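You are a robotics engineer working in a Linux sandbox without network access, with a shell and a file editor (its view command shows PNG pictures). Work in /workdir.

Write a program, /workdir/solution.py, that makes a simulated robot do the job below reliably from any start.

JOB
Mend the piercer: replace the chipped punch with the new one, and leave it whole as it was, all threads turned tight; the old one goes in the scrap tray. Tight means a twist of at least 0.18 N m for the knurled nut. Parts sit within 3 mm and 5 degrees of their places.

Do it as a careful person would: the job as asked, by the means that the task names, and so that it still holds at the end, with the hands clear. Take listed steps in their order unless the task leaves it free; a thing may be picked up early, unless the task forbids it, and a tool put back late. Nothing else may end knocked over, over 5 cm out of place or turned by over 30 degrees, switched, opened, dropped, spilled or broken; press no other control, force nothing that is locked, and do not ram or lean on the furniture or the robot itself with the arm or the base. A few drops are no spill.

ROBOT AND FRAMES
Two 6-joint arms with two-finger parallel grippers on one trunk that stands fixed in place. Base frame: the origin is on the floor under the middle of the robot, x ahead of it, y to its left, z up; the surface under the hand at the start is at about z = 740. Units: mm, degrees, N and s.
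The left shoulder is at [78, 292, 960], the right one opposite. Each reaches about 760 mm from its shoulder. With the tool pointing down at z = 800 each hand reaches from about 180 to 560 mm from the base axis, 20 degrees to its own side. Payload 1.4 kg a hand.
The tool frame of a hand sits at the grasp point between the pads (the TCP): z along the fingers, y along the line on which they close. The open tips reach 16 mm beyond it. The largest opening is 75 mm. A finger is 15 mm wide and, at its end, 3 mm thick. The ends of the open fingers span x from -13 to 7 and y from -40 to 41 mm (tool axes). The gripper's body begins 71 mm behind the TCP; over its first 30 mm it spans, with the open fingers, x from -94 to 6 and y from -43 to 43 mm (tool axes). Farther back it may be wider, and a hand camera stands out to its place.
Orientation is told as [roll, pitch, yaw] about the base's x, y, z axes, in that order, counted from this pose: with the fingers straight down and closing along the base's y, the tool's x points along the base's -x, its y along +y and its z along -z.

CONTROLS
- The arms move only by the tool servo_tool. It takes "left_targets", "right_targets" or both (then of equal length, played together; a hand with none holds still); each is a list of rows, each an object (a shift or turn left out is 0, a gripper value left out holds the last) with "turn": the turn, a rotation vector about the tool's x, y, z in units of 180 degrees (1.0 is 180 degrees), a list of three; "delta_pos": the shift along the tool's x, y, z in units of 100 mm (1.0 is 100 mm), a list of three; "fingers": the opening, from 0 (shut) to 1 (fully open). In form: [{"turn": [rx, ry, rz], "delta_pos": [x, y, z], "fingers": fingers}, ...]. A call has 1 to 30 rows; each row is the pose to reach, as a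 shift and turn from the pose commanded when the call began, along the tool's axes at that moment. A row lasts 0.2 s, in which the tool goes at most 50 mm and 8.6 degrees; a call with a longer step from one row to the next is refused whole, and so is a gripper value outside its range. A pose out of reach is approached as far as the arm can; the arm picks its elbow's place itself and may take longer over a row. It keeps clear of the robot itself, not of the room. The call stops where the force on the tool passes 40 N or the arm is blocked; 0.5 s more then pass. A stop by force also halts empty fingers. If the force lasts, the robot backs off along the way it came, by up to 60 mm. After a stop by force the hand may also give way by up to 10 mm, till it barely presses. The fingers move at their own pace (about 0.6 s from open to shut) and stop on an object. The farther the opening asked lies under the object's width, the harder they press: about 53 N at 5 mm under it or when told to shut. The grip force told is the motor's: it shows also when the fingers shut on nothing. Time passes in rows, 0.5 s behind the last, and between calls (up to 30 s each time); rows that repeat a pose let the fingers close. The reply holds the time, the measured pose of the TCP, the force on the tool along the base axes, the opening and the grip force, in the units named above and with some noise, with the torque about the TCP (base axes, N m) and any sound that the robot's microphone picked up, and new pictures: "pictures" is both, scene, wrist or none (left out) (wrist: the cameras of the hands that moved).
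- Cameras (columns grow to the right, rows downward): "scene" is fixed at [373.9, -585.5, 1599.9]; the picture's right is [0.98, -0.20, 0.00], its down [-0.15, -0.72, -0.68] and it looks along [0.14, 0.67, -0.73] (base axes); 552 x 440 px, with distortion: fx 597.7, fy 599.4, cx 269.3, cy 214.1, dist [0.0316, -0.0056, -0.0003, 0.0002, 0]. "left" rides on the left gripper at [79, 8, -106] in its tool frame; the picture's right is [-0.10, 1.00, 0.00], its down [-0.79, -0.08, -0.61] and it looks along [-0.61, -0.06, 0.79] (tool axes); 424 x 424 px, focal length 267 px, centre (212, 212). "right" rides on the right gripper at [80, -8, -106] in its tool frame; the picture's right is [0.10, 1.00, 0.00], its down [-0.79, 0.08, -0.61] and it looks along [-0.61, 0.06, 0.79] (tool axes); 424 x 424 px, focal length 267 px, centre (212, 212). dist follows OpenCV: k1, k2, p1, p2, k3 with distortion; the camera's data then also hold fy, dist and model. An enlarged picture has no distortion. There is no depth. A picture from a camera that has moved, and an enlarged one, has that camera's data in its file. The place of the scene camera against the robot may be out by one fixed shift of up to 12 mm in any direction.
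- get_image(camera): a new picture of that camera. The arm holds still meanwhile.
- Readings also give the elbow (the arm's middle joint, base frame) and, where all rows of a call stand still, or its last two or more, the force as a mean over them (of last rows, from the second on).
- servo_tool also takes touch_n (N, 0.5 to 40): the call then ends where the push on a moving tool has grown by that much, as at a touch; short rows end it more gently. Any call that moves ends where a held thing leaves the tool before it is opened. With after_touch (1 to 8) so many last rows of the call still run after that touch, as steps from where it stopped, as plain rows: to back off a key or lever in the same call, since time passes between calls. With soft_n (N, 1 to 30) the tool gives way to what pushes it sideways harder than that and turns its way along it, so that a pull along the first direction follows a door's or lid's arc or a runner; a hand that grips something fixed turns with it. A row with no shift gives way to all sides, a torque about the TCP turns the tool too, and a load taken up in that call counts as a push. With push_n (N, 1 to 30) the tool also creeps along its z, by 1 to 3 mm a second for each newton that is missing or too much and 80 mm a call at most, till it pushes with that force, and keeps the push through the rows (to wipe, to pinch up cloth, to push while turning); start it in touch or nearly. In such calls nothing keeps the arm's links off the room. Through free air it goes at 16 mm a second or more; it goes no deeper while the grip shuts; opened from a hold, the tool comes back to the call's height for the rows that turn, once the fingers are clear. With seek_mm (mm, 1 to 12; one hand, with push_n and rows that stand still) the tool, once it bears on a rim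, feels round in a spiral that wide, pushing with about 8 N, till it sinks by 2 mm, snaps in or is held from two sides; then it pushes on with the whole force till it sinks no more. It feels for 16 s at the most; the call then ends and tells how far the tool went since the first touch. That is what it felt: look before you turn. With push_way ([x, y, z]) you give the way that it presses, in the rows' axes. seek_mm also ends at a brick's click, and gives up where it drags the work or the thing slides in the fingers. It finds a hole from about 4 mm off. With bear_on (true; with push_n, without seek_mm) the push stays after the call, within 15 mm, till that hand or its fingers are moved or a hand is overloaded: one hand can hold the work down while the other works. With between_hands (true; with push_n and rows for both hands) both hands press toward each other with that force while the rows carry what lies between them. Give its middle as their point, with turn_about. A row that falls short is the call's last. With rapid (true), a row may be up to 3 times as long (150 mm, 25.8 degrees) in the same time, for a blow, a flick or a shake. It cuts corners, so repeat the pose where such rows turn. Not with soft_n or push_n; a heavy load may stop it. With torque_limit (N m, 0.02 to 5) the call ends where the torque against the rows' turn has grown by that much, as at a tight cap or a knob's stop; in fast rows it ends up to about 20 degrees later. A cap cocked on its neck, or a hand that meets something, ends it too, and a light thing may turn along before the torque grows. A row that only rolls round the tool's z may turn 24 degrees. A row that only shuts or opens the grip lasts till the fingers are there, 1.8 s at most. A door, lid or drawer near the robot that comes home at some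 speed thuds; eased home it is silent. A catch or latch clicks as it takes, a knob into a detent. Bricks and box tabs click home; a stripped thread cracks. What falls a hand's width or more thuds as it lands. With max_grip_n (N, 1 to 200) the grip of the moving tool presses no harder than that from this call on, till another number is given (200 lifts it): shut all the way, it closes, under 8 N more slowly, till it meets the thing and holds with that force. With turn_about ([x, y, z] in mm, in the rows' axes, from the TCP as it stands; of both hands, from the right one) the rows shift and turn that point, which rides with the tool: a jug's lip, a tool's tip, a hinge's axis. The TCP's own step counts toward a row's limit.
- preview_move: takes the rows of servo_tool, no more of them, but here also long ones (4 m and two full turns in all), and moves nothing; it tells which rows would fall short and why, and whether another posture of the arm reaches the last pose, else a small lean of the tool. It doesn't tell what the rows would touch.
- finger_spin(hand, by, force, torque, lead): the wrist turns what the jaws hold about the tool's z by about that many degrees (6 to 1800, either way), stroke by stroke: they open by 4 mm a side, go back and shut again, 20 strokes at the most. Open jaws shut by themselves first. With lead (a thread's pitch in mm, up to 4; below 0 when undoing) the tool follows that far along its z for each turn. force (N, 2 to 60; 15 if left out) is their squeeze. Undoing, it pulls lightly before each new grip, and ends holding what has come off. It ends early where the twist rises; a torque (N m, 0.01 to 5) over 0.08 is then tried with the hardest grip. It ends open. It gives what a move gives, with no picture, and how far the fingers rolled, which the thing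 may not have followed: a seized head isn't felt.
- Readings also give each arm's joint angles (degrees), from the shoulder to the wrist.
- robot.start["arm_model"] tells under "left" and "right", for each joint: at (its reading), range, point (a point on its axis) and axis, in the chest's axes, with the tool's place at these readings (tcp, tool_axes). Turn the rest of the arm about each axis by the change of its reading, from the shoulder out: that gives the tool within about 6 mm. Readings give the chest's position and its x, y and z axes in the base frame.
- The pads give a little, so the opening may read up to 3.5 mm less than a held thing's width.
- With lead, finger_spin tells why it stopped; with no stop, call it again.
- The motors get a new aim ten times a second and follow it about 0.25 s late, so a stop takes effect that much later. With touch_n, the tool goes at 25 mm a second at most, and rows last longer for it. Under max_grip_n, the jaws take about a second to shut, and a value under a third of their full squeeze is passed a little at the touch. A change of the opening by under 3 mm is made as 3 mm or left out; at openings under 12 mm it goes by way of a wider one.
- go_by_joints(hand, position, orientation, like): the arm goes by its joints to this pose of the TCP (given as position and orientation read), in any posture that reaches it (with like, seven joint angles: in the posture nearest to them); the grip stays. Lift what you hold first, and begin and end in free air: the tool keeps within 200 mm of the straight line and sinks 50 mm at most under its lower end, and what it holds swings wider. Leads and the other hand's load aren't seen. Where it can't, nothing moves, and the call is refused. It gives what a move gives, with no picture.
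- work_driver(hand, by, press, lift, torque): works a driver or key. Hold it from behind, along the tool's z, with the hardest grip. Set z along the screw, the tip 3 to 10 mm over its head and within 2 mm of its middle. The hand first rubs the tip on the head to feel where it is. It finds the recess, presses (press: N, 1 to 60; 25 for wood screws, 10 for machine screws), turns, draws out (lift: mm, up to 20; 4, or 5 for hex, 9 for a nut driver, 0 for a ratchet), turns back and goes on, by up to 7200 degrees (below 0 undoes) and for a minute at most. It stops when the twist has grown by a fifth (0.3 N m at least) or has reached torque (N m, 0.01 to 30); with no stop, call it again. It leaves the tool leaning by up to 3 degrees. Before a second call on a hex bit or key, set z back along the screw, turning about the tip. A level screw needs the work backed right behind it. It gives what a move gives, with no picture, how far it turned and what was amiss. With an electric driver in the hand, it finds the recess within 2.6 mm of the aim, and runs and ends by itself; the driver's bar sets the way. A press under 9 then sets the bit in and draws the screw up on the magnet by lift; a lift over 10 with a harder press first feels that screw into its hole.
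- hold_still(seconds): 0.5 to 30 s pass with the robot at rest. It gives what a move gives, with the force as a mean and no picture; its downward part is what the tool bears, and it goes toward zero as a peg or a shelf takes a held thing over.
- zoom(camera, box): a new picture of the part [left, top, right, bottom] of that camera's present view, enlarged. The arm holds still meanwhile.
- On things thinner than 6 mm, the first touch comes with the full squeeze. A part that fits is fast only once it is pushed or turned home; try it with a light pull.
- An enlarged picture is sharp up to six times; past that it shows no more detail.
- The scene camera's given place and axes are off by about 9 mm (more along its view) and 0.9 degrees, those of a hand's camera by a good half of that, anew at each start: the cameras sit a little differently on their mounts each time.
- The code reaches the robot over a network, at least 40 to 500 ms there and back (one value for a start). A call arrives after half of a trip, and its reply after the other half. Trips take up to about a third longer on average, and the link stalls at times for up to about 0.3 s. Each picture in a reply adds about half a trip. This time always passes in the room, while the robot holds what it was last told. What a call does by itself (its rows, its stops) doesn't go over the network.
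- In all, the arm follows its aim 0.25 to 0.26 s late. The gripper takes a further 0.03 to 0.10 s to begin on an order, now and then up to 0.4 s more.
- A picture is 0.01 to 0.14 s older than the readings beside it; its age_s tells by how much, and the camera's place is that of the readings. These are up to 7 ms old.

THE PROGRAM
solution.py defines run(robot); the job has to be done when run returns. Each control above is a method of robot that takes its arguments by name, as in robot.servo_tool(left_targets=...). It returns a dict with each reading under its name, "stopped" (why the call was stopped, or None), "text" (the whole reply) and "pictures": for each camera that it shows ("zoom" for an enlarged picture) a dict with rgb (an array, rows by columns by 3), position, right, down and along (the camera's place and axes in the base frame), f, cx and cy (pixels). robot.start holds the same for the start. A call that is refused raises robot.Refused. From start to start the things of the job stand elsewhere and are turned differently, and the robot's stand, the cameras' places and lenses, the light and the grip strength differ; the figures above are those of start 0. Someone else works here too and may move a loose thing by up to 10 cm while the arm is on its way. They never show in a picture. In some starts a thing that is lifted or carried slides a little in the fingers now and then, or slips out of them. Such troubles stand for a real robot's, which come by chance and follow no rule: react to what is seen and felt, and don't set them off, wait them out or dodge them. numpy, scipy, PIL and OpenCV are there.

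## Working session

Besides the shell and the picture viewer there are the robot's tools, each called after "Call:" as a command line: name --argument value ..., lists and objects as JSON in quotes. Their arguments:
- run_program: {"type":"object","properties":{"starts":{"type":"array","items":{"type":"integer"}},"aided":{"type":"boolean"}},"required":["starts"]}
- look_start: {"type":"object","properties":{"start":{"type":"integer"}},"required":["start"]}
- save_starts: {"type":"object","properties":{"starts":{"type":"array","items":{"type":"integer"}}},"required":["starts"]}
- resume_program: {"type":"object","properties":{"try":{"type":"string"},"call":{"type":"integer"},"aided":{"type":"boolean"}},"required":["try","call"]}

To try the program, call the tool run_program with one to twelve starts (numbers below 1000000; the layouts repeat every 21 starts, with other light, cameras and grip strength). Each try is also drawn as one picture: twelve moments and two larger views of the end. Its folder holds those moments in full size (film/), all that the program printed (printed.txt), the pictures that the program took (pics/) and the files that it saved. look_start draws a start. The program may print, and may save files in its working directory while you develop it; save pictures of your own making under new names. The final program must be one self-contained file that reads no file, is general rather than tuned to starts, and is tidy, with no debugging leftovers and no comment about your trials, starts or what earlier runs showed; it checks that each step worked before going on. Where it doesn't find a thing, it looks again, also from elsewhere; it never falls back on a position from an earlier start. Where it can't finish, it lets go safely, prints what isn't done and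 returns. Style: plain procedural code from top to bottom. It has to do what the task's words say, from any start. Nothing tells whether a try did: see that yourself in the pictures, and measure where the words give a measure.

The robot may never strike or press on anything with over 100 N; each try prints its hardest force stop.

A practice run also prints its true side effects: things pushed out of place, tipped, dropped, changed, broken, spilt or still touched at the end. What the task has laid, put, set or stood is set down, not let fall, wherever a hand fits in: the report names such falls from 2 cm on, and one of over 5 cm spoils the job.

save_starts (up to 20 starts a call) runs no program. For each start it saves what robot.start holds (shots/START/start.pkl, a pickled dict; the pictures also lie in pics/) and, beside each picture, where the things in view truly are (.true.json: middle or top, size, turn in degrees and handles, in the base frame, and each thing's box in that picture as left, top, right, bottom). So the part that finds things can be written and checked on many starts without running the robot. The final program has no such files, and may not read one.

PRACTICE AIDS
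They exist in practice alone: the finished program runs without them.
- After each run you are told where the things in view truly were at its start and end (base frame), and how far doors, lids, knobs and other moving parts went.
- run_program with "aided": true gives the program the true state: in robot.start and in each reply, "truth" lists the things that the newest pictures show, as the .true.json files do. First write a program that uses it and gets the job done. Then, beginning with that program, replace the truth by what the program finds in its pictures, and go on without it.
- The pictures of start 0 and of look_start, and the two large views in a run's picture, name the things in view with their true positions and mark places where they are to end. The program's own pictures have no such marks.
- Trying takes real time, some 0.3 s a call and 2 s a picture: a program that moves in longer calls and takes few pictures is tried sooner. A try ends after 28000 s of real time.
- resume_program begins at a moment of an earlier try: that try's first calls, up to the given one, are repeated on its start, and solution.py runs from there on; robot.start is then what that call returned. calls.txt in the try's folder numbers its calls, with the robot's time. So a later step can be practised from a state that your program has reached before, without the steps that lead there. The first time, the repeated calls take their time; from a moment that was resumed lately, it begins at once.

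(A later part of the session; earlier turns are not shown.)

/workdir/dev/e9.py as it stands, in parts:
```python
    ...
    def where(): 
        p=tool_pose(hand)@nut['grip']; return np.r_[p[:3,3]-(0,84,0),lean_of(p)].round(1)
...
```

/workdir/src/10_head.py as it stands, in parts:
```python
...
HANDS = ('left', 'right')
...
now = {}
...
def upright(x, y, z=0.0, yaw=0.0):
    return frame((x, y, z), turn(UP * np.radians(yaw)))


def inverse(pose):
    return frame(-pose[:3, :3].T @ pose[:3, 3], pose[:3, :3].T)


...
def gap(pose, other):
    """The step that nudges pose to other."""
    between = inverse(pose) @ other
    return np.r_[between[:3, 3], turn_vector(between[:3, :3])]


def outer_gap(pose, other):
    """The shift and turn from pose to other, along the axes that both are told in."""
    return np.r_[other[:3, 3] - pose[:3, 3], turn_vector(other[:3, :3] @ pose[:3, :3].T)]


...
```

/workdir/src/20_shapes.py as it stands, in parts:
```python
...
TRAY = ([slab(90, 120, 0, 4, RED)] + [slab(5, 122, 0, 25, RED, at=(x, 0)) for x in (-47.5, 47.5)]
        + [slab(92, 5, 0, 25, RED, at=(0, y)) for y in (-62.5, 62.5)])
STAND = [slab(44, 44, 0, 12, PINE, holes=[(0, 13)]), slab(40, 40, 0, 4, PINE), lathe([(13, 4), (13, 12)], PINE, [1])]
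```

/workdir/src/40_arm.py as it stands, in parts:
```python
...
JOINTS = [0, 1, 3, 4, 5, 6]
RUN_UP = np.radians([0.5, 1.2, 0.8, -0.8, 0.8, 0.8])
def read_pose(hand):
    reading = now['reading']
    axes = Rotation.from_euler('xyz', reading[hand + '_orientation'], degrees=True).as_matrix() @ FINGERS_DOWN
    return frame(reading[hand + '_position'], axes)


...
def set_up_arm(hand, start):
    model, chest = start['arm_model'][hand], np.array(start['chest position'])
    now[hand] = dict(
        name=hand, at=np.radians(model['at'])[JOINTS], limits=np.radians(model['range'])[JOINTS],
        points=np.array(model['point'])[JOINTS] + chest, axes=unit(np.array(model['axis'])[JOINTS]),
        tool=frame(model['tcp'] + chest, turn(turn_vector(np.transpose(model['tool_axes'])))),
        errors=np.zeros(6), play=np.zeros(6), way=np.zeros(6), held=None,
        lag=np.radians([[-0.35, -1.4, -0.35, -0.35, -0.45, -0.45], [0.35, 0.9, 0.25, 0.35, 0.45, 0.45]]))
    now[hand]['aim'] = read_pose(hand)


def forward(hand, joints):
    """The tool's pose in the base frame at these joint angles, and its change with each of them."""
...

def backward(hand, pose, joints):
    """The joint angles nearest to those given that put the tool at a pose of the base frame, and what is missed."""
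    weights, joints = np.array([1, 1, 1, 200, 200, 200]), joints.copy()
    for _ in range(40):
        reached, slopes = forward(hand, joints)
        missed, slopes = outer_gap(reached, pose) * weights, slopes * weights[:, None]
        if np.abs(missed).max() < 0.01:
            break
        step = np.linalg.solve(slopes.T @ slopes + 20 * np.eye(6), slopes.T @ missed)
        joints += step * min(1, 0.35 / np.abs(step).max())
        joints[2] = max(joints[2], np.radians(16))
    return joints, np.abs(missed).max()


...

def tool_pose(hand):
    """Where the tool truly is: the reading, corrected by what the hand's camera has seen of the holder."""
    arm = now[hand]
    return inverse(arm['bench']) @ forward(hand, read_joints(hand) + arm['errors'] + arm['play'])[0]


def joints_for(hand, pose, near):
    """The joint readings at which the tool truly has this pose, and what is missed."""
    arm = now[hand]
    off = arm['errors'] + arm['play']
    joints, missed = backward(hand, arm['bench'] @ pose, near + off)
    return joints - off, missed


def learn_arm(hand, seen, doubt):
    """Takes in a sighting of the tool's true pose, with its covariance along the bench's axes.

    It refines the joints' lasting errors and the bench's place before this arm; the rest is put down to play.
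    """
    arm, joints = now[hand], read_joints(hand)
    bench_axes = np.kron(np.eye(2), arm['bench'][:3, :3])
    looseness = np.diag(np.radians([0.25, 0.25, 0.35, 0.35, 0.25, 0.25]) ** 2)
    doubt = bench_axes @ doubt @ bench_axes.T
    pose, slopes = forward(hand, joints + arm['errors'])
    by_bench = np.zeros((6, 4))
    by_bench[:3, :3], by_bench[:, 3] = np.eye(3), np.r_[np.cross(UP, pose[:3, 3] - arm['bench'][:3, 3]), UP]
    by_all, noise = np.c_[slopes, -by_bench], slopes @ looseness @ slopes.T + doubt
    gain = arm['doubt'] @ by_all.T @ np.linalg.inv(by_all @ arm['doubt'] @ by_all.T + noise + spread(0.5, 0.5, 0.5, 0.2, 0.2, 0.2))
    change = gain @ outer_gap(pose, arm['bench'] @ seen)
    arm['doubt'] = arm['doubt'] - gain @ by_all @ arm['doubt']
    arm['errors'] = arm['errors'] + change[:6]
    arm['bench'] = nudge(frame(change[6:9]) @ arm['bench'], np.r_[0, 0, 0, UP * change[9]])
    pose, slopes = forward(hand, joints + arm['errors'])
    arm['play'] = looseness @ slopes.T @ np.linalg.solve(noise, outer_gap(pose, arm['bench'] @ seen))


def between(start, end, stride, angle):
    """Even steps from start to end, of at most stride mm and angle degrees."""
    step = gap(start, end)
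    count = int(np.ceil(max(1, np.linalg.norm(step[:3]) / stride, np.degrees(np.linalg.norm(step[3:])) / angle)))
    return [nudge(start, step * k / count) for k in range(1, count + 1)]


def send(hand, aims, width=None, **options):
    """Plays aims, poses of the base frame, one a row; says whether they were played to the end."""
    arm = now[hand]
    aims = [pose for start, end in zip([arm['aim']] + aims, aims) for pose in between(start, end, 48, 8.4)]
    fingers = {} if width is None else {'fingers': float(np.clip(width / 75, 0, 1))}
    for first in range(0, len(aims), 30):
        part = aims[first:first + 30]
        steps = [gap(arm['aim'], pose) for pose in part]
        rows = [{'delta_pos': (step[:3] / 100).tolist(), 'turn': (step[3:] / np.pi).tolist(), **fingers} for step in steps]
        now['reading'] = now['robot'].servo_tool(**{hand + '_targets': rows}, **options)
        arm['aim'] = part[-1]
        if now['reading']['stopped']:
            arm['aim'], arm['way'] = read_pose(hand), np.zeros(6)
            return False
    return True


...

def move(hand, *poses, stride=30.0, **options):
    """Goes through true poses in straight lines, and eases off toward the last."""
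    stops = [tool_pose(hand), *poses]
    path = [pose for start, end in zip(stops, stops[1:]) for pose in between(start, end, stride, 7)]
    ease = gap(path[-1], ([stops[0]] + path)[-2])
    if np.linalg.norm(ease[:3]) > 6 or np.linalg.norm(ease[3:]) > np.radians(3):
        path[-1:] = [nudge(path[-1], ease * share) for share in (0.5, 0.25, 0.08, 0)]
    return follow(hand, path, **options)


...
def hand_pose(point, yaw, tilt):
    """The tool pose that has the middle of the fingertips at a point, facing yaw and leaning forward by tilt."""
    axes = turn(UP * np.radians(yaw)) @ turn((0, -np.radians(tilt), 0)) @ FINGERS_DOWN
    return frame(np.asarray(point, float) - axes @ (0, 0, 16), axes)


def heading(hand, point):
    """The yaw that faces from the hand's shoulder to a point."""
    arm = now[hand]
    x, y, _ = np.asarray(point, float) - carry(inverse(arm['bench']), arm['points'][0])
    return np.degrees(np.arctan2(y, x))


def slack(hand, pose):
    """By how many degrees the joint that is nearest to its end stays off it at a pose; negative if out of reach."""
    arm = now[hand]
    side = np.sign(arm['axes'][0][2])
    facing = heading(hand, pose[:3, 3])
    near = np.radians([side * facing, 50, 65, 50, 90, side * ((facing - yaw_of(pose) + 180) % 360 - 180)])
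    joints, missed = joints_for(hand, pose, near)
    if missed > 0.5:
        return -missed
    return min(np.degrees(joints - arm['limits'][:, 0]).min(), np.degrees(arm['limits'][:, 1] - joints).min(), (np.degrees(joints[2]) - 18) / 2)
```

```bash
cd /workdir && cat dev/harness.py dev/base.py dev/e11.py dev/lib.py dev/tile.py; ls runs | tail -20; ls runs/017_start0; nproc
```

```text
# ======== dev harness
import pickle as _pk, copy as _cp, traceback as _tb, sys as _sys, time as _time
_T0=_time.time(); _LOG=[]; _OUT=open('log.txt','w'); _N=[0]; _SNAP={}
np.set_printoptions(precision=2,suppress=True,linewidth=220)
def dbg(*a):
    print('[%d t%.0f w%.0f]'%(_N[0],now['reading']['t'] if 'reading' in now else 0,_time.time()-_T0),*a,file=_OUT,flush=True)
def snapshot(name=''):
    _SNAP[_N[0]]=_cp.deepcopy({k:v for k,v in now.items() if k!='robot'}); dbg('SNAP',name)
class _Spy:
    def __init__(s,r): s._r=r; s.start=r.start; s.Refused=r.Refused
    def __getattr__(s,n):
        f=getattr(s._r,n)
        def g(**kw):
            r=f(**kw); _N[0]+=1
            if r.get('stopped'): dbg('STOPPED',n,r['stopped'])
            extra=[l for l in r['text'].split('\n') if l and not l.startswith(('t:','left_','right_','chest','left joints','right joints')) and 'an f, cx' not in l]
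            if extra: dbg('TEXT',extra)
            _LOG.append((n,{k:v for k,v in kw.items() if not k.endswith('targets')},{k:v for k,v in r.items() if k not in('pictures','text')}))
            return r
        return g
def draw(picture,things,others=(),scale=2):
    im=cv2.resize(picture['rgb'][:,:,::-1],None,fx=scale,fy=scale,interpolation=cv2.INTER_CUBIC)
    pts,_,_=visible_edges(picture,things,list(others))
    for p in (project(picture,pts)+0.5)*scale-0.5: cv2.circle(im,(int(p[0]*16),int(p[1]*16)),12,(0,255,0),-1,cv2.LINE_AA,4)
    return im
_fit=fit; _FITS=[]
def _name(group):
    for k,v in globals().items():
        if v is group[0][0] and k.isupper(): return k
    return 'other'
def fit(picture,group,guess,others,firmness,reach=0.0,tries=2):
    f=_fit(picture,group,guess,others,firmness,reach,tries)
    g=gap(guess,f['pose']); g[3:]*=57.3
    dbg('  fit#%d'%len(_FITS),_name(group),'sc %.2f n %d'%(f['score'],f['count']),g.round(1))
    _FITS.append(dict(call=_N[0],name=_name(group),picture=picture,group=group,guess=guess,others=others,firmness=firmness,reach=reach,tries=tries,found=f))
    return f
def _wrap(body):
    def run(robot):
        try: body(_Spy(robot))
        except Exception: _tb.print_exc(file=_OUT); print(_tb.format_exc()[-600:])
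        _pk.dump(dict(log=_LOG,fits=_FITS,snap=_SNAP),open('log.pkl','wb')); _OUT.flush()
    return run
def restore(robot,run,call):
    now.update(_pk.load(open(f'/workdir/runs/{run}/log.pkl','rb'))['snap'][call]); now['robot']=robot; now['reading']=robot.start; _N[0]=call
    for t in now['things'].values(): t['solids']=dict(tray=TRAY,stand=STAND,plate=PLATE,nut=NUT).get(t['name'].split()[-1],NEW_PUNCH if 'new' in t['name'] else OLD_PUNCH)
def err(hand,goal):
    e=outer_gap(goal,tool_pose(hand)); e[3:]*=57.3; return e.round(1)
def state():
    for t in now['things'].values(): dbg('  ',t['name'],t['place'],t['pose'][:3,3],'yaw %.0f lean %.1f'%(yaw_of(t['pose']),lean_of(t['pose'])))
def body(robot):
    get_ready(robot); state(); snapshot('ready')
    T=now['things']
    new=T['new punch']
    bring(new,free_spot(new,-100,-180)); state()
run=_wrap(body)
import sys,glob,json,pickle,os
sys.path.insert(0,'/workdir/dev')
exec(''.join(open(f).read() for f in sorted(glob.glob('/workdir/src/*.py'))))
from tile import tile
np.set_printoptions(precision=2,suppress=True,linewidth=220)
def loadpic(p):
    d=json.load(open(p[:-4]+'.json')); d['rgb']=cv2.imread(p)[:,:,::-1].copy(); return d
def loadlog(run): return pickle.load(open(f'/workdir/runs/{run}/log.pkl','rb'))
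def draw(picture,things,others=(),scale=2,size=12):
    im=cv2.resize(picture['rgb'][:,:,::-1],None,fx=scale,fy=scale,interpolation=cv2.INTER_CUBIC)
    pts,_,_=visible_edges(picture,things,list(others))
    for p in (project(picture,pts)+0.5)*scale-0.5: cv2.circle(im,(int(p[0]*16),int(p[1]*16)),size,(0,255,0),-1,cv2.LINE_AA,4)
    return im
def show(ims,cols,size=None,labels=None,name='a'):
    cv2.imwrite(f'/workdir/mine/{name}.png',tile(ims,cols,(size,size) if size else None,labels))
def all_points(things):
    return np.vstack([carry(pose,outline(s,inverse(pose)[:3,3])[:,:3]) for s,pose in things])
def bundle(items,G,free,iters=5,prior=2.0,widths=(2.5,1.5,1.0)):
    """items: dicts picture, model(G)->group, pose, others(G), firmness"""
    G=dict(G); G0=dict(G)
    for it in range(iters):
        A=np.eye(len(free))/prior**2; b=np.array([G0[k]-G[k] for k in free])/prior**2; scs=[]; cache={}
        def M(model,k):
            if (id(model),k) not in cache: cache[id(model),k]=model(G if k is None else {**G,k:G[k]+0.002})
            return cache[id(model),k]
        for item in items:
            pic=item['picture']; group=M(item['model'],None); F=item.get('firmness',firm(30,30,30,6,6,6)); oth=item.get('others',[])
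            f=snap(pic,group,item['pose'],oth,item['pose'],F,widths); T=item['pose']=f['pose']; scs.append(f['score'])
            pts,nrm,con=visible_edges(pic,placed(group,T),oth); P=all_points(placed(group,T))
            idx=np.array([np.argmin(((P-p)**2).sum(1)) for p in pts])
            px=project(pic,pts); off,st=nearby_edges(smooth(pic,0.7),px,nrm,con,2.5*widths[0]+1)
            wd=widths[0] if it<iters-2 else widths[-1]
            m=st*np.exp(-0.5*(off/wd)**2); w=m/(m.sum(1,keepdims=True)+0.15); r=(w*off).sum(1)/(w.sum(1)+1e-9); w=w.sum(1)
            bs=np.c_[nrm,-(nrm*pts[:,:2]).sum(1)/pts[:,2]]*(pic['f']/pts[:,2:])@T[:3,:3]
            Jp=np.c_[bs,np.cross(carry(inverse(T),pts),bs)]; Jg=[]
            for k in free:
                Pk=all_points(placed(M(item['model'],k),T))
                Jg.append(((project(pic,Pk[idx])-px)*nrm).sum(1)/0.002 if len(Pk)==len(P) else 0*r)
            Jg=np.array(Jg).T; s=np.sqrt(w)[:,None]; Jp=Jp*s;Jg=Jg*s;r=r*s[:,0]
            Q=np.eye(len(r))-Jp@np.linalg.solve(Jp.T@Jp+F,Jp.T)
            A+=Jg.T@Q@Jg; b+=Jg.T@Q@r
        d=np.linalg.solve(A,b)
        for k,x in zip(free,d): G[k]+=np.clip(x,-1,1)
        print(it,'%.3f'%np.mean(scs),{k:round(float(G[k]),2) for k in free})
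    print('sd',dict(zip(free,np.sqrt(np.diag(np.linalg.inv(A))).round(2))))
    return G
import cv2,sys,numpy as np,os
def tile(ims,cols,size=None,labels=None):
    if size is None: size=(max(i.shape[1] for i in ims),max(i.shape[0] for i in ims))
    out=[]
    for k,i in enumerate(ims):
        s=min(size[0]/i.shape[1],size[1]/i.shape[0])
        j=cv2.resize(i,None,fx=s,fy=s,interpolation=cv2.INTER_AREA if s<1 else cv2.INTER_CUBIC) if abs(s-1)>1e-6 else i
        c=np.zeros((size[1],size[0],3),np.uint8); j=j[:size[1],:size[0]]; c[:j.shape[0],:j.shape[1]]=j
        if labels: cv2.putText(c,str(labels[k]),(4,16),0,0.5,(0,255,255),1,cv2.LINE_AA)
        out.append(c)
    while len(out)%cols: out.append(np.zeros_like(out[0]))
    return np.vstack([np.hstack(out[r:r+cols]) for r in range(0,len(out),cols)])
if __name__=='__main__':
    cols=int(sys.argv[1]); sz=int(sys.argv[2]); f=sys.argv[3:]
    cv2.imwrite('/workdir/mine/a.png',tile([cv2.imread(x) for x in f],cols,(sz,sz) if sz else None,[os.path.basename(x)[:-4] for x in f]))
005_start0
006_start1
006_start3
007_start3
008_start3
008_start4
009_start3
009_start4
010_start0
011_start0
012_start0
013_start0
014_start0
015_start0
016_start0
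016_start2
016_start5
017_start0
017_start11
017_start19
calls.txt
film
film.png
log.pkl
log.txt
pics
printed.txt
solution.py
2
```

View /workdir/start0/pics/000_scene.png

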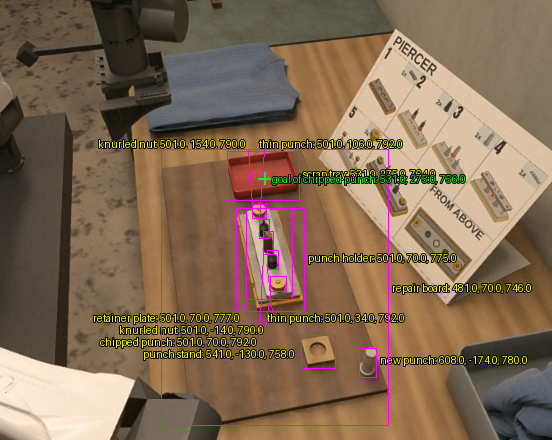

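```bash
cd /workdir && python3 - <<'E'
import json,glob,numpy as np
d=json.load(open(glob.glob('shots/0/*scene*.true.json')[0] if glob.glob('shots/0/*scene*.true.json') else glob.glob('shots/0/pics/*scene*.true.json')[0]))
print(json.dumps(d)[:1500])
E
ls shots/0 shots/0/pics
```

```text
{"time_s": 0.0, "things": [{"name": "thin punch", "centre": [501.0, 106.0, 792.0], "size": [24.0, 24.0, 56.0], "yaw": -90.0, "tilt": 0, "foot_top_z": [764.0, 820.0], "box": [259, 219, 269, 238]}, {"name": "thin punch", "centre": [501.0, 34.0, 792.0], "size": [24.0, 24.0, 56.0], "yaw": -90.0, "tilt": 0, "foot_top_z": [764.0, 820.0], "box": [267, 250, 278, 269]}, {"name": "new punch", "centre": [608.0, -174.0, 780.0], "size": [24.0, 24.0, 56.0], "yaw": -130.0, "tilt": 0, "foot_top_z": [752.0, 808.0], "box": [359, 348, 376, 377]}, {"name": "retainer plate", "centre": [501.0, 70.0, 777.0], "size": [196.0, 44.0, 10.0], "yaw": -90.0, "tilt": 0, "foot_top_z": [772.0, 782.0], "box": [246, 208, 292, 299]}, {"name": "knurled nut", "centre": [501.0, 154.0, 790.0], "size": [26.0, 26.0, 15.0], "yaw": -90.0, "tilt": 0, "foot_top_z": [782.0, 797.0], "box": [252, 204, 266, 218]}, {"name": "knurled nut", "centre": [501.0, -14.0, 790.0], "size": [26.0, 26.0, 15.0], "yaw": -90.0, "tilt": 0, "foot_top_z": [782.0, 797.0], "box": [270, 276, 286, 291]}, {"name": "chipped punch", "centre": [501.0, 70.0, 792.0], "size": [24.0, 24.0, 56.0], "yaw": -90.0, "tilt": 0, "foot_top_z": [764.0, 820.0], "box": [263, 231, 273, 254]}, {"name": "scrap tray", "top": [531.0, 275.0, 756.0], "size": [90.0, 120.0], "yaw": 90.0}, {"name": "repair board", "centre": [481.0, 70.0, 746.0], "size": [560.0, 300.0, 12.0], "yaw": -90.0, "tilt": 0, "foot_top_z": [740.0, 752.0], "box": [161, 149, 388, 425]}, {"name": "punch hold
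shots/0:
pics
start.pkl

shots/0/pics:
000_left.json
000_left.png
000_left.true.json
000_right.json
000_right.png
000_right.true.json
000_scene.json
000_scene.png
000_scene.true.json
```

View /workdir/runs/017_start0/film.png

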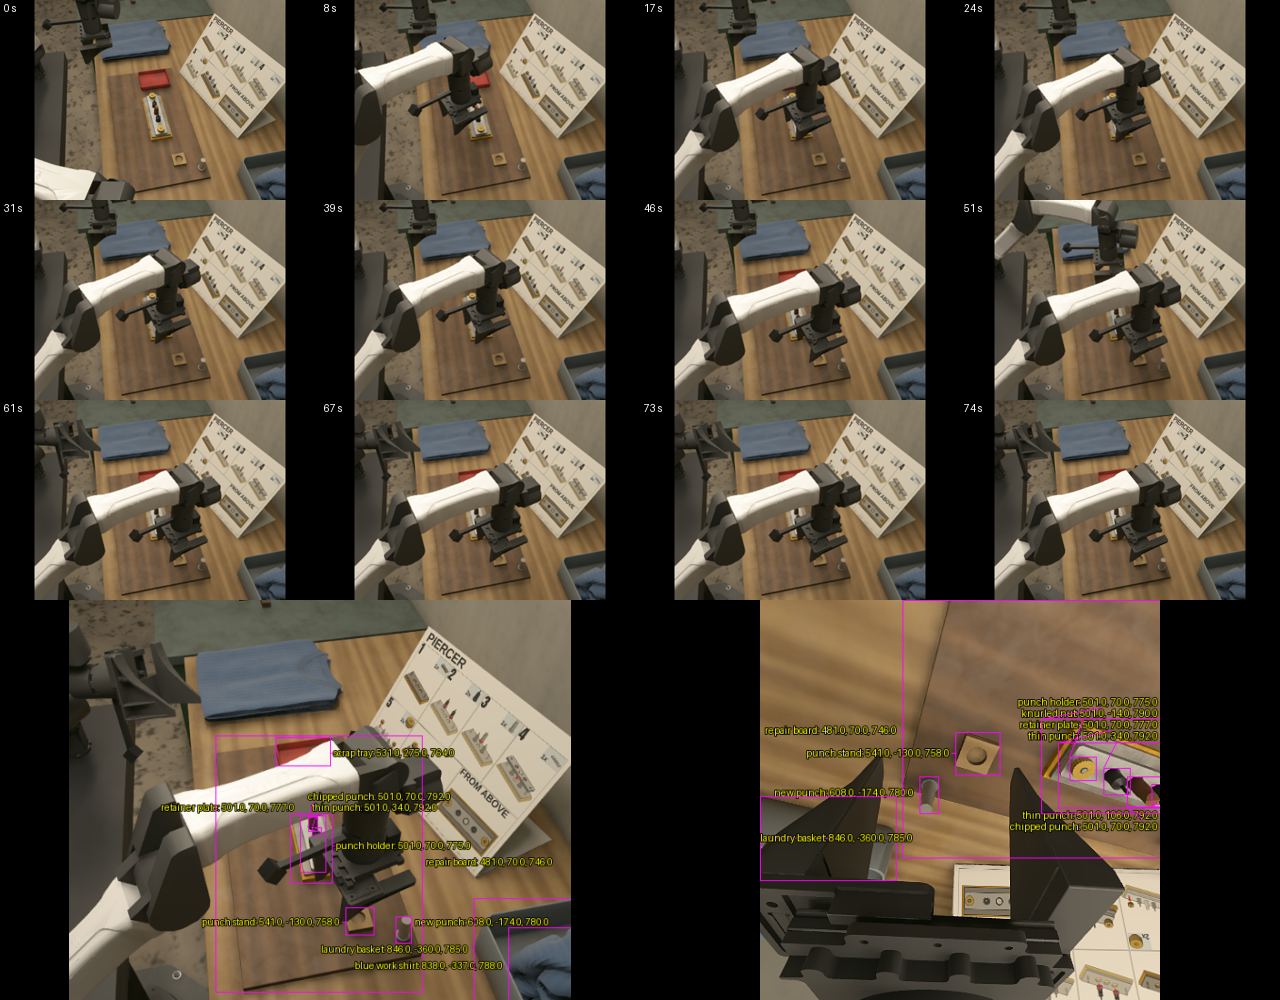

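```bash
cd /workdir && python3 - <<'E'
import json,glob,numpy as np
for s in range(42):
    try: d=json.load(open(f'shots/{s}/pics/000_scene.true.json'))
    except: continue
    T={t['name']:t for t in d['things']}
    h=np.array(T['punch holder']['centre'][:2]) if 'punch holder' in T else np.array(T['retainer plate']['centre'][:2])
    def f(n):
        if n not in T: return '-'
        t=T[n]; c=t.get('centre',t.get('top')); return '(%4d %4d z%d y%4d)'%(c[0]-h[0],c[1]-h[1],c[2],t['yaw'])
    print(s,h,T['retainer plate']['yaw'],'new',f('new punch'),'stand',f('punch stand'),'tray',f('scrap tray'),'board',f('repair board'))
E
```

```text
0 [501.  70.] -90.0 new ( 107 -244 z780 y-130) stand (  40 -200 z758 y -90) tray (  30  205 z764 y -90) board ( -20    0 z746 y -90)
1 [501.  20.] -90.0 new ( 119 -158 z780 y-171) stand (  40 -200 z758 y -90) tray (  30  205 z764 y -90) board ( -20    0 z746 y -90)
2 [501. -80.] -90.0 new (  89 -228 z780 y  93) stand (  40 -200 z758 y -90) tray (  30  205 z764 y -90) board ( -20    0 z746 y -90)
3 [501.  20.] -90.0 new (  82 -229 z780 y-108) stand (  40 -200 z758 y -90) tray (  30  205 z764 y -90) board ( -20    0 z746 y -90)
4 [501.  20.] -90.0 new (  87 -224 z780 y -88) stand (  40 -200 z758 y -90) tray (  30  205 z764 y -90) board ( -20    0 z746 y -90)
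5 [501.  70.] -90.0 new ( -22 -228 z780 y-102) stand (  40 -200 z758 y -90) tray (  30  205 z764 y -90) board ( -20    0 z746 y -90)
6 [501.  20.] -90.0 new ( 105 -211 z780 y 136) stand (  40 -200 z758 y -90) tray (  30  205 z764 y -90) board ( -20    0 z746 y -90)
7 [501.  20.] -90.0 new ( 118 -173 z780 y 146) stand (  40 -200 z758 y -90) tray (  30  205 z764 y -90) board ( -20    0 z746 y -90)
8 [501.  70.] -90.0 new ( -13 -218 z780 y  26) stand (  40 -200 z758 y -90) tray (  30  205 z764 y -90) board ( -20    0 z746 y -90)
9 [501.  70.] -90.0 new (  38 -237 z780 y  91) stand (  40 -200 z758 y -90) tray (  30  205 z764 y -90) board ( -20    0 z746 y -90)
10 [501.  20.] -90.0 new (  99 -200 z780 y -70) stand (  40 -200 z758 y -90) tray (  30  205 z764 y -90) board ( -20    0 z746 y -90)
11 [501.  70.] -90.0 new (  56 -166 z780 y  16) stand (  40 -201 z758 y -91) tray (  28  176 z764 y  98) board ( -20    0 z746 y -90)
12 [501. 120.] -90.0 new ( 113 -220 z780 y   5) stand (  40 -200 z758 y -90) tray (  30  205 z764 y -90) board ( -20    0 z746 y -90)
13 [501.  20.] -90.0 new (  92 -235 z780 y 113) stand (  40 -200 z758 y -90) tray (  30  205 z756 y  90) board ( -20    0 z746 y -90)
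14 [501. -30.] -90.0 new (   5 -226 z780 y 143) stand (  40 -200 z758 y -90) tray (  30  205 z764 y -90) board ( -20    0 z746 y -90)
15 [501.  20.] -90.0 new ( -46 -199 z780 y  80) stand (  40 -200 z758 y -90) tray (  30  205 z764 y -90) board ( -20    0 z746 y -90)
16 [501.  70.] -90.0 new ( 101 -208 z780 y -84) stand - tray (  30  205 z764 y -90) board ( -20    0 z746 y -90)
17 [501.  70.] -90.0 new (  95 -182 z780 y 161) stand (  40 -200 z758 y -90) tray (  30  205 z764 y -90) board ( -20    0 z746 y -90)
18 [501.  20.] -90.0 new ( -30 -151 z780 y 101) stand (  40 -200 z758 y -90) tray ( 117  -12 z764 y-166) board ( -20    0 z746 y -90)
19 [551. 120.] -90.0 new (   2 -187 z780 y  47) stand (  40 -200 z758 y -90) tray (  30  205 z764 y -90) board ( -20    0 z746 y -90)
20 [501.  20.] -90.0 new ( -27 -217 z780 y-170) stand - tray (  30  205 z764 y -90) board ( -20    0 z746 y -90)
21 [501.  70.] -90.0 new ( 107 -244 z780 y-130) stand (  40 -200 z758 y -90) tray (  30  205 z764 y -90) board ( -20    0 z746 y -90)
22 [501.  20.] -90.0 new ( 119 -158 z780 y-171) stand (  40 -200 z758 y -90) tray (  30  205 z764 y -90) board ( -20    0 z746 y -90)
23 [501. -80.] -90.0 new (  89 -228 z780 y  93) stand (  40 -200 z758 y -90) tray (  30  205 z764 y -90) board ( -20    0 z746 y -90)
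24 [501.  20.] -90.0 new (  82 -229 z780 y-108) stand (  40 -200 z758 y -90) tray (  30  205 z764 y -90) board ( -20    0 z746 y -90)
25 [501.  20.] -90.0 new (  87 -224 z780 y -88) stand (  40 -200 z758 y -90) tray (  30  205 z764 y -90) board ( -20    0 z746 y -90)
26 [501.  70.] -90.0 new ( -22 -228 z780 y-102) stand (  40 -200 z758 y -90) tray (  30  205 z764 y -90) board ( -20    0 z746 y -90)
27 [501.  20.] -90.0 new ( 105 -211 z780 y 136) stand (  40 -200 z758 y -90) tray (  30  205 z764 y -90) board ( -20    0 z746 y -90)
28 [501.  20.] -90.0 new ( 118 -173 z780 y 146) stand (  40 -200 z758 y -90) tray (  30  205 z764 y -90) board ( -20    0 z746 y -90)
29 [501.  70.] -90.0 new ( -13 -218 z780 y  26) stand (  40 -200 z758 y -90) tray (  30  205 z764 y -90) board ( -20    0 z746 y -90)
30 [501.  70.] -90.0 new (  38 -237 z780 y  91) stand (  40 -200 z758 y -90) tray (  30  205 z764 y -90) board ( -20    0 z746 y -90)
31 [501.  20.] -90.0 new (  99 -200 z780 y -70) stand (  40 -200 z758 y -90) tray (  30  205 z764 y -90) board ( -20    0 z746 y -90)
32 [501.  70.] -90.0 new (  56 -165 z780 y  16) stand (  40 -201 z758 y -91) tray (  28  176 z764 y  98) board ( -20    0 z746 y -90)
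33 [501. 120.] -90.0 new ( 113 -220 z780 y   5) stand (  40 -200 z758 y -90) tray (  30  205 z764 y -90) board ( -20    0 z746 y -90)
34 [501.  20.] -90.0 new (  92 -235 z780 y 113) stand (  40 -200 z758 y -90) tray (  30  205 z764 y -90) board ( -20    0 z746 y -90)
35 [501. -30.] -90.0 new (   5 -226 z780 y 143) stand (  40 -200 z758 y -90) tray (  30  205 z764 y -90) board ( -20    0 z746 y -90)
36 [501.  20.] -90.0 new ( -46 -199 z780 y  80) stand - tray (  30  205 z764 y -90) board ( -20    0 z746 y -90)
37 [501.  70.] -90.0 new ( 101 -208 z780 y -84) stand - tray (  30  205 z764 y -90) board ( -20    0 z746 y -90)
38 [501.  70.] -90.0 new (  95 -182 z780 y 161) stand (  40 -200 z758 y -90) tray (  30  205 z764 y -90) board ( -20    0 z746 y -90)
39 [501.  20.] -90.0 new ( -30 -151 z780 y 101) stand (  40 -200 z758 y -90) tray ( 117  -12 z764 y-166) board ( -20    0 z746 y -90)
```

```bash
cd /workdir && grep -h "TEXT" runs/017_start*/log.txt | grep -v "taken" | cut -c1-260 | head -8; cat runs/017_start0/printed.txt | head; python3 - <<'E'
import pickle
for r in ('017_start0','017_start11','017_start19'):
    L=pickle.load(open(f'/workdir/runs/{r}/log.pkl','rb'))['log']
    print(r,min(x[2]['right_joint angles'][3] for x in L if 'right_joint angles' in x[2]),min(x[2]['left_joint angles'][3] for x in L if 'left_joint angles' in x[2]))
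print(L[0][2].keys()); print([ (x[0],list(x[2].keys())) for x in L if x[0]=='get_image'][0])
E
cat dev/e7.py
```

```text
[8 t12 w15] TEXT ['right hand out of reach, approached as far as the arm can: row 3 (row 3: joint 4 at its end (1 is at the shoulder); short by 7.0 mm and 1.0 degrees)']
[9 t17 w16] TEXT ['right hand out of reach, approached as far as the arm can: row 1 (row 1: joint 4 at its end (1 is at the shoulder); short by 11.0 mm and 7.0 degrees)']
[12 t20 w22] TEXT ['right hand out of reach, approached as far as the arm can: row 1 (row 1: joint 4 at its end (1 is at the shoulder); short by 9.0 mm and 8.0 degrees)']
[15 t26 w29] TEXT ['right hand out of reach, approached as far as the arm can: row 1 (row 1: joint 4 at its end (1 is at the shoulder); short by 22.0 mm and 7.0 degrees)']
[16 t31 w30] TEXT ['right hand out of reach, approached as far as the arm can: row 1 (row 1: joint 4 at its end (1 is at the shoulder); short by 9.0 mm and 7.0 degrees)']
[17 t32 w31] TEXT ['right hand out of reach, approached as far as the arm can: row 1 (row 1: joint 4 at its end (1 is at the shoulder); short by 13.0 mm and 8.0 degrees)']
[20 t34 w37] TEXT ['right hand out of reach, approached as far as the arm can: row 1 (row 1: joint 4 at its end (1 is at the shoulder); short by 12.0 mm and 7.0 degrees)']
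[23 t41 w44] TEXT ['right hand out of reach, approached as far as the arm can: row 2 (row 2: joint 4 at its end (1 is at the shoulder); short by 11.0 mm and 0.0 degrees)']
Traceback (most recent call last):
  File "solution.py", line 1088, in run
    try: body(_Spy(robot))
         ~~~~^^^^^^^^^^^^^
  File "solution.py", line 1100, in body
    get_ready(robot); state(); snapshot('ready')
    ~~~~~~~~~^^^^^^^
  File "solution.py", line 1048, in get_ready
    locate(now['things'][name])
    ~~~~~~^^^^^^^^^^^^^^^^^^^^^
017_start0 38.6 45.1
017_start11 32.7 63.5
017_start19 38.1 37.4
dict_keys(['stopped', 't', 'left_position', 'left_orientation', 'left_force', 'left_wrist_torque', 'left_gripper_width', 'left_finger_force', 'left_joint angles', 'left_elbow', 'right_position', 'right_orientation', 'right_force', 'right_wrist_torque', 'right_gripper_width', 'right_finger_force', 'right_joint angles', 'right_elbow', "left joints allow a turn about the tool's z of", 'chest position', 'chest axes'])
('get_image', ['stopped', 'taken'])
def body(robot):
    restore(robot,'011_start0',118)
    hand='left'; nut=now['things']['nutL']; hd=heading(hand,(0,84,0)); tilt=15
    A=75
    z=nut['pose'][2,3]+4.5; last=0
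    for k in range(30):
        g=hand_pose((0,84,z),hd-A,tilt)
        move(hand,g,stride=10); pic=look(hand); dbg('err',err(hand,g))
        B=bench_in_camera(hand)
        f=fit(pic,[(NUT,np.eye(4))],B@upright(0,84,nut['pose'][2,3]),in_front(hand)+placed([x for x in fixed_group() if x[1] is not nut['pose']],B),firm(.2,.2,5,.5,.5,.01))
        nut['pose']=inverse(B)@f['pose']; dbg('NUT',nut['pose'][:3,3])
        if nut['pose'][2,3]<last+0.1: break
        last=nut['pose'][2,3]
        z=nut['pose'][2,3]+5.5; g=hand_pose((0,84,z),hd-A,tilt)
        set_fingers(hand,0,max_grip_n=40); r=now['reading']; dbg('grip',opening(hand),r['left_finger_force'],err(hand,g))
        follow(hand,[hand_pose((0,84,z),y,tilt) for y in np.linspace(hd-A,hd+A,20)[1:]],free=False); r=now['reading']
        dbg('turned',err(hand,hand_pose((0,84,z),hd+A,tilt)),opening(hand),r['left_force'],r['left_wrist_torque'])
        set_fingers(hand,40)
        follow(hand,[hand_pose((0,84,z),y,tilt) for y in np.linspace(hd+A,hd-A+5,19)[1:]])
        snapshot()
run=_wrap(body)
```

```bash
cd /workdir && python3 - <<'E'
import pickle,numpy as np
L=pickle.load(open(f'/workdir/runs/017_start0/log.pkl','rb'))['log']
for i,x in enumerate(L[:24]):
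    if x[0]=='servo_tool': print(i+1,x[2]['right_position'],x[2]['right_orientation'],x[2]['right_joint angles'],x[2]['right_elbow'])
s=pickle.load(open('shots/0/start.pkl','rb'))
for k,v in s['arm_model']['right'].items(): print(k,np.round(v,2).tolist())
E
head -30 runs/017_start0/calls.txt | cut -c1-150
```

```text
1 [284.6, -429.6, 971.4] [-0.9, 0.6, -0.3] [-25.2, 5.8, 0.0, 100.5, 73.8, 91.1, -24.9] [102.1, -319.9, 1223.1]
2 [309.8, -330.7, 981.2] [0.3, 0.3, 10.0] [-4.6, 5.1, 0.0, 99.1, 76.3, 89.8, -14.6] [103.2, -303.1, 1223.0]
3 [388.8, -89.9, 967.1] [0.1, -3.8, 15.1] [31.2, 33.6, 0.0, 63.3, 79.3, 90.9, 16.1] [202.0, -214.0, 1180.1]
8 [454.7, -108.3, 941.9] [-0.5, -2.8, 9.2] [24.8, 50.9, 0.0, 39.7, 86.9, 91.2, 15.6] [263.9, -206.1, 1126.8]
9 [454.1, -108.5, 940.7] [-0.6, -2.2, 9.2] [24.8, 51.7, 0.0, 38.6, 87.8, 91.2, 15.6] [266.1, -205.0, 1124.2]
12 [453.7, -109.1, 938.7] [-0.7, -1.9, 9.2] [24.8, 51.7, 0.0, 39.0, 87.6, 91.2, 15.6] [266.1, -205.0, 1124.2]
15 [451.9, -110.2, 934.9] [-0.9, -1.2, 9.1] [24.8, 51.7, 0.0, 40.0, 87.3, 91.2, 15.6] [265.9, -205.1, 1123.0]
16 [451.8, -110.3, 934.8] [-1.0, -1.2, 9.1] [24.8, 51.7, 0.0, 40.1, 87.4, 91.3, 15.6] [265.8, -205.1, 1124.1]
17 [451.4, -110.3, 933.6] [-1.0, -1.0, 9.1] [24.8, 51.8, 0.0, 40.3, 87.3, 91.3, 15.6] [266.1, -205.0, 1123.0]
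20 [451.3, -110.6, 933.3] [-1.0, -1.0, 9.1] [24.7, 51.8, 0.0, 40.3, 87.3, 91.3, 15.6] [266.1, -205.0, 1123.0]
23 [476.7, -179.3, 936.5] [-1.3, -1.2, 9.9] [16.1, 51.6, 0.0, 39.8, 87.5, 91.4, 6.2] [277.9, -237.0, 1124.0]
24 [477.2, -179.1, 936.5] [-1.3, -1.3, 9.9] [16.1, 51.6, 0.0, 39.8, 87.4, 91.5, 6.2] [277.9, -237.0, 1124.0]
at [-25.23, 5.85, 0.0, 100.51, 73.8, 91.08, -24.89]
range [[-148.0, 173.0], [-88.0, 118.0], [0.0, 0.0], [2.0, 175.0], [-88.0, 88.0], [2.0, 178.0], [-118.0, 118.0]]
point [[60.0, -300.0, -40.9], [78.1, -308.5, 0.0], [78.1, -308.5, 0.0], [102.4, -320.0, 262.6], [330.4, -427.4, 251.2], [365.9, -444.1, 177.1], [329.8, -427.9, 141.9]]
axis [[0.0, 0.0, 1.0], [0.43, 0.9, 0.0], [0.0, 0.0, 0.0], [0.43, 0.9, 0.0], [0.43, 0.9, 0.0], [-0.9, 0.43, 0.0], [-0.01, -0.02, -1.0]]
1 2.4 s servo_tool
2 4.7 s servo_tool
3 8.2 s servo_tool
4 9.7 s hold_still
5 10.1 s zoom
6 11.9 s hold_still
7 12.4 s get_image
8 17.3 s servo_tool
9 18.4 s servo_tool
10 19.8 s hold_still
11 20.3 s get_image
12 24.4 s servo_tool
13 25.9 s hold_still
14 26.4 s get_image
15 30.7 s servo_tool
16 31.9 s servo_tool
17 33.0 s servo_tool
18 34.5 s hold_still
19 35.0 s get_image
20 39.2 s servo_tool
21 40.6 s hold_still
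22 41.1 s get_image
23 45.6 s servo_tool
24 48.5 s servo_tool
25 49.7 s servo_tool
26 50.9 s servo_tool
27 52.5 s hold_still
28 53.0 s get_image
29 61.4 s servo_tool
30 62.8 s hold_stillTraceback (most recent call last):
  File "<stdin>", line 6, in <module>
    return _wrapfunc(a, 'round', decimals=decimals, out=out)
    return _wrapit(obj, method, *args, **kwds)
    result = getattr(arr, method)(*args, **kwds)
numpy._core._exceptions._UFuncOutputCastingError: Cannot cast ufunc 'multiply' output from dtype('float64') to dtype('bool') with casting rule 'same_kind'
```

```bash
cd /workdir
python3 - <<'E'
import re
p='src/40_arm.py'; s=open(p).read()
s=s.replace('''        errors=np.zeros(6), play=np.zeros(6), way=np.zeros(6), held=None,
        lag=np.radians([[-0.35, -1.4, -0.35, -0.35, -0.45, -0.45], [0.35, 0.9, 0.25, 0.35, 0.45, 0.45]]))
    now[hand]['aim'] = read_pose(hand)
''','''        errors=np.zeros(6), play=np.zeros(6), way=np.zeros(6), aim=read_pose(hand), held=None,
        sag=np.radians([0, -0.25, 0, 0, 0, 0]), drag=np.radians([0.35, 1.15, 0.3, 0.35, 0.45, 0.45]))
    now[hand]['limits'][2, 0] = np.radians(14)
''')
a=s.index('def backward'); b=s.index('def tool_pose')
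s=s[:a]+'''def backward(hand, pose, joints, limits=(-np.inf, np.inf)):
    """The joint angles nearest to those given that put the tool at a pose of the base frame, and what is missed."""
    weights = np.array([1, 1, 1, 100, 100, 100])
    for _ in range(40):
        reached, slopes = forward(hand, joints)
        missed, slopes = outer_gap(reached, pose) * weights, slopes * weights[:, None]
        pull = slopes.T @ missed
        slopes = slopes * ~((joints <= limits[0]) & (pull < 0) | (joints >= limits[1]) & (pull > 0))
        step = np.linalg.solve(slopes.T @ slopes + 20 * np.eye(6), slopes.T @ missed)
        joints = np.clip(joints + step * 0.35 / max(0.35, np.abs(step).max()), *limits)
        if np.abs(step).max() < 2e-5:
            break
    return joints, np.abs(missed).max()


def read_joints(hand):
    return backward(hand, read_pose(hand), np.radians(now['reading'][hand + '_joint angles'])[JOINTS])[0]


def pose_at(hand, joints):
    """Where the tool truly is at these readings, going by what the hand's camera has seen of the holder."""
    arm = now[hand]
    return inverse(arm['bench']) @ forward(hand, joints + arm['errors'] + arm['play'])[0]


'''+s[b:]
a=s.index('def tool_pose'); b=s.index('def learn_arm')
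s=s[:a]+'''def tool_pose(hand):
    return pose_at(hand, read_joints(hand))


def joints_for(hand, pose, near):
    """The joint readings at which the tool truly has this pose, or comes nearest to it, and what is missed."""
    arm = now[hand]
    off = arm['errors'] + arm['play']
    joints, missed = backward(hand, arm['bench'] @ pose, near + off, arm['limits'].T + off + np.radians([[3], [-3]]))
    return joints - off, missed


'''+s[b:]
a=s.index('def send'); b=s.index('def move')
s=s[:a]+'''def lose_aim(hand):
    """The robot has changed its aim by itself: takes it to be where the arm has come to rest."""
    arm = now[hand]
    arm['aim'], arm['way'] = forward(hand, read_joints(hand) + arm['sag'])[0], np.zeros(6)


def send(hand, aims, width=None, **options):
    """Plays aims, poses of the base frame, one a row; says whether they were played as given."""
    arm = now[hand]
    aims = [pose for start, end in zip([arm['aim']] + aims, aims) for pose in between(start, end, 48, 8.4)]
    fingers = {} if width is None else {'fingers': float(np.clip(width / 75, 0, 1))}
    for first in range(0, len(aims), 30):
        part = aims[first:first + 30]
        steps = [gap(arm['aim'], pose) for pose in part]
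        rows = [{'delta_pos': (step[:3] / 100).tolist(), 'turn': (step[3:] / np.pi).tolist(), **fingers} for step in steps]
        now['reading'] = now['robot'].servo_tool(**{hand + '_targets': rows}, **options)
        arm['aim'] = part[-1]
        if now['reading']['stopped'] or 'out of reach' in now['reading']['text']:
            lose_aim(hand)
            return False
    return True


def follow(hand, poses, width=None, rest=1, trust=0.3, **options):
    """Leads the tool through true poses, one a row, aiming each joint ahead by its sag and by its friction's drag.

    What a joint falls short is learnt with that trust; it is 0 for a move that touches something.
    """
    arm = now[hand]
    joints = turning = read_joints(hand)
    aims, way, run = [], arm['way'], np.zeros(6)
    for pose in poses:
        joints = joints_for(hand, pose, joints)[0]
        step = (joints - turning) * (np.abs(joints - turning) > np.radians(0.15))
        run = np.where(step * way < 0, 0, run) + np.abs(step)
        way, turning = np.where(step, np.sign(step), way), turning + step
        aims.append(forward(hand, joints + arm['sag'] + way * arm['drag'])[0])
    arm['way'] = way
    done = send(hand, aims + aims[-1:] * rest, width, **options)
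    if done and trust:
        short, moved = joints - read_joints(hand), run > np.radians(1)
        usual = np.clip(short, -0.009, 0.009)
        arm['sag'] = arm['sag'] + trust * usual * moved + (short - usual)
        arm['drag'] = np.clip(arm['drag'] + 0.1 * usual * way * moved, 0.002, 0.04)
        dbg2('short', np.degrees(short), way * moved, 'sag', np.degrees(arm['sag']), 'drag', np.degrees(arm['drag']))
    return done


def settle(hand, pose):
    """Comes down to a pose with every joint running up slowly from the same side, which repeats best."""
    joints = joints_for(hand, pose, read_joints(hand))[0]
    shares = (1.5, 3, 3, 2.5, 2, 1.5, 1, 0.5, 0)
    return follow(hand, [pose_at(hand, joints - share * RUN_UP) for share in shares], trust=0.7)


def relax(hand):
    """Aims at where the tool is, so that it presses on nothing."""
    arm = now[hand]
    arm['way'] = np.zeros(6)
    return send(hand, [forward(hand, read_joints(hand) + arm['sag'])[0]])


'''+s[b:]
s=s.replace('''    if missed > 0.5:
        return -missed
    return min(np.degrees(joints - arm['limits'][:, 0]).min(), np.degrees(arm['limits'][:, 1] - joints).min(), (np.degrees(joints[2]) - 18) / 2)
''','''    room = np.degrees(np.minimum(joints - arm['limits'][:, 0], arm['limits'][:, 1] - joints)) - 3
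    return -missed if missed > 0.5 else (room * (1, 1, 0.5, 1, 1, 1)).min()
''')
open(p,'w').write(s)

p='dev/harness.py'; s=open(p).read()
s=s.replace("def snapshot(","_OUT2=open('all.txt','w')\ndef dbg2(*a): print('[%d]'%_N[0],*a,file=_OUT2,flush=True)\ndef snapshot(")
s=s.replace("*a,file=_OUT,flush=True)\n","*a,file=_OUT,flush=True); dbg2(*a)\n",1)
s=s.replace("dbg('  fit#","dbg2('  fit#")
s=s.replace("'right joints'))","'right joints','taken'))")
s=s.replace("dict(tray=TRAY,stand=STAND,","dict(tray=TRAY,")
open(p,'w').write(s)
E
cat >> dev/lib.py <<'E'
def dbg(*a): pass
def dbg2(*a): pass
def snapshot(*a): pass
E
python3 - <<'E'
exec(open('/workdir/dev/lib.py').read())
s=pickle.load(open('/workdir/shots/0/start.pkl','rb'))
now.update(reading=s)
for h in HANDS: set_up_arm(h,s); now[h]['bench']=upright(501,20,752)
for h in HANDS:
    for tilt in (10,30):
        q=joints_for(h,hand_pose((0,0,30),heading(h,(0,0,0)),tilt),np.radians([0,50,65,50,90,0]))[0]
        print(h,tilt,np.degrees(q),[outer_gap(pose_at(h,q),pose_at(h,q-k*RUN_UP))[:3] for k in (1,3)])
E
```

```text
left 10 [32.4  70.57 34.57 64.85 90.   -0.  ] [array([ 4.3 ,  0.65, 14.03]), array([11.9 ,  2.76, 42.31])]
left 30 [32.4  45.86 85.83 18.3  90.   -0.  ] [array([ 5.64, -0.24, 13.55]), array([16.02,  0.14, 41.16])]
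right 10 [35.97 89.06 17.   81.81 90.    0.  ] [array([ 5.36,  1.  , 12.79]), array([15.28,  2.12, 38.69])]
right 30 [35.97 50.63 76.95 22.43 90.    0.  ] [array([ 5.54,  0.29, 14.13]), array([15.71, -0.04, 42.85])]
```

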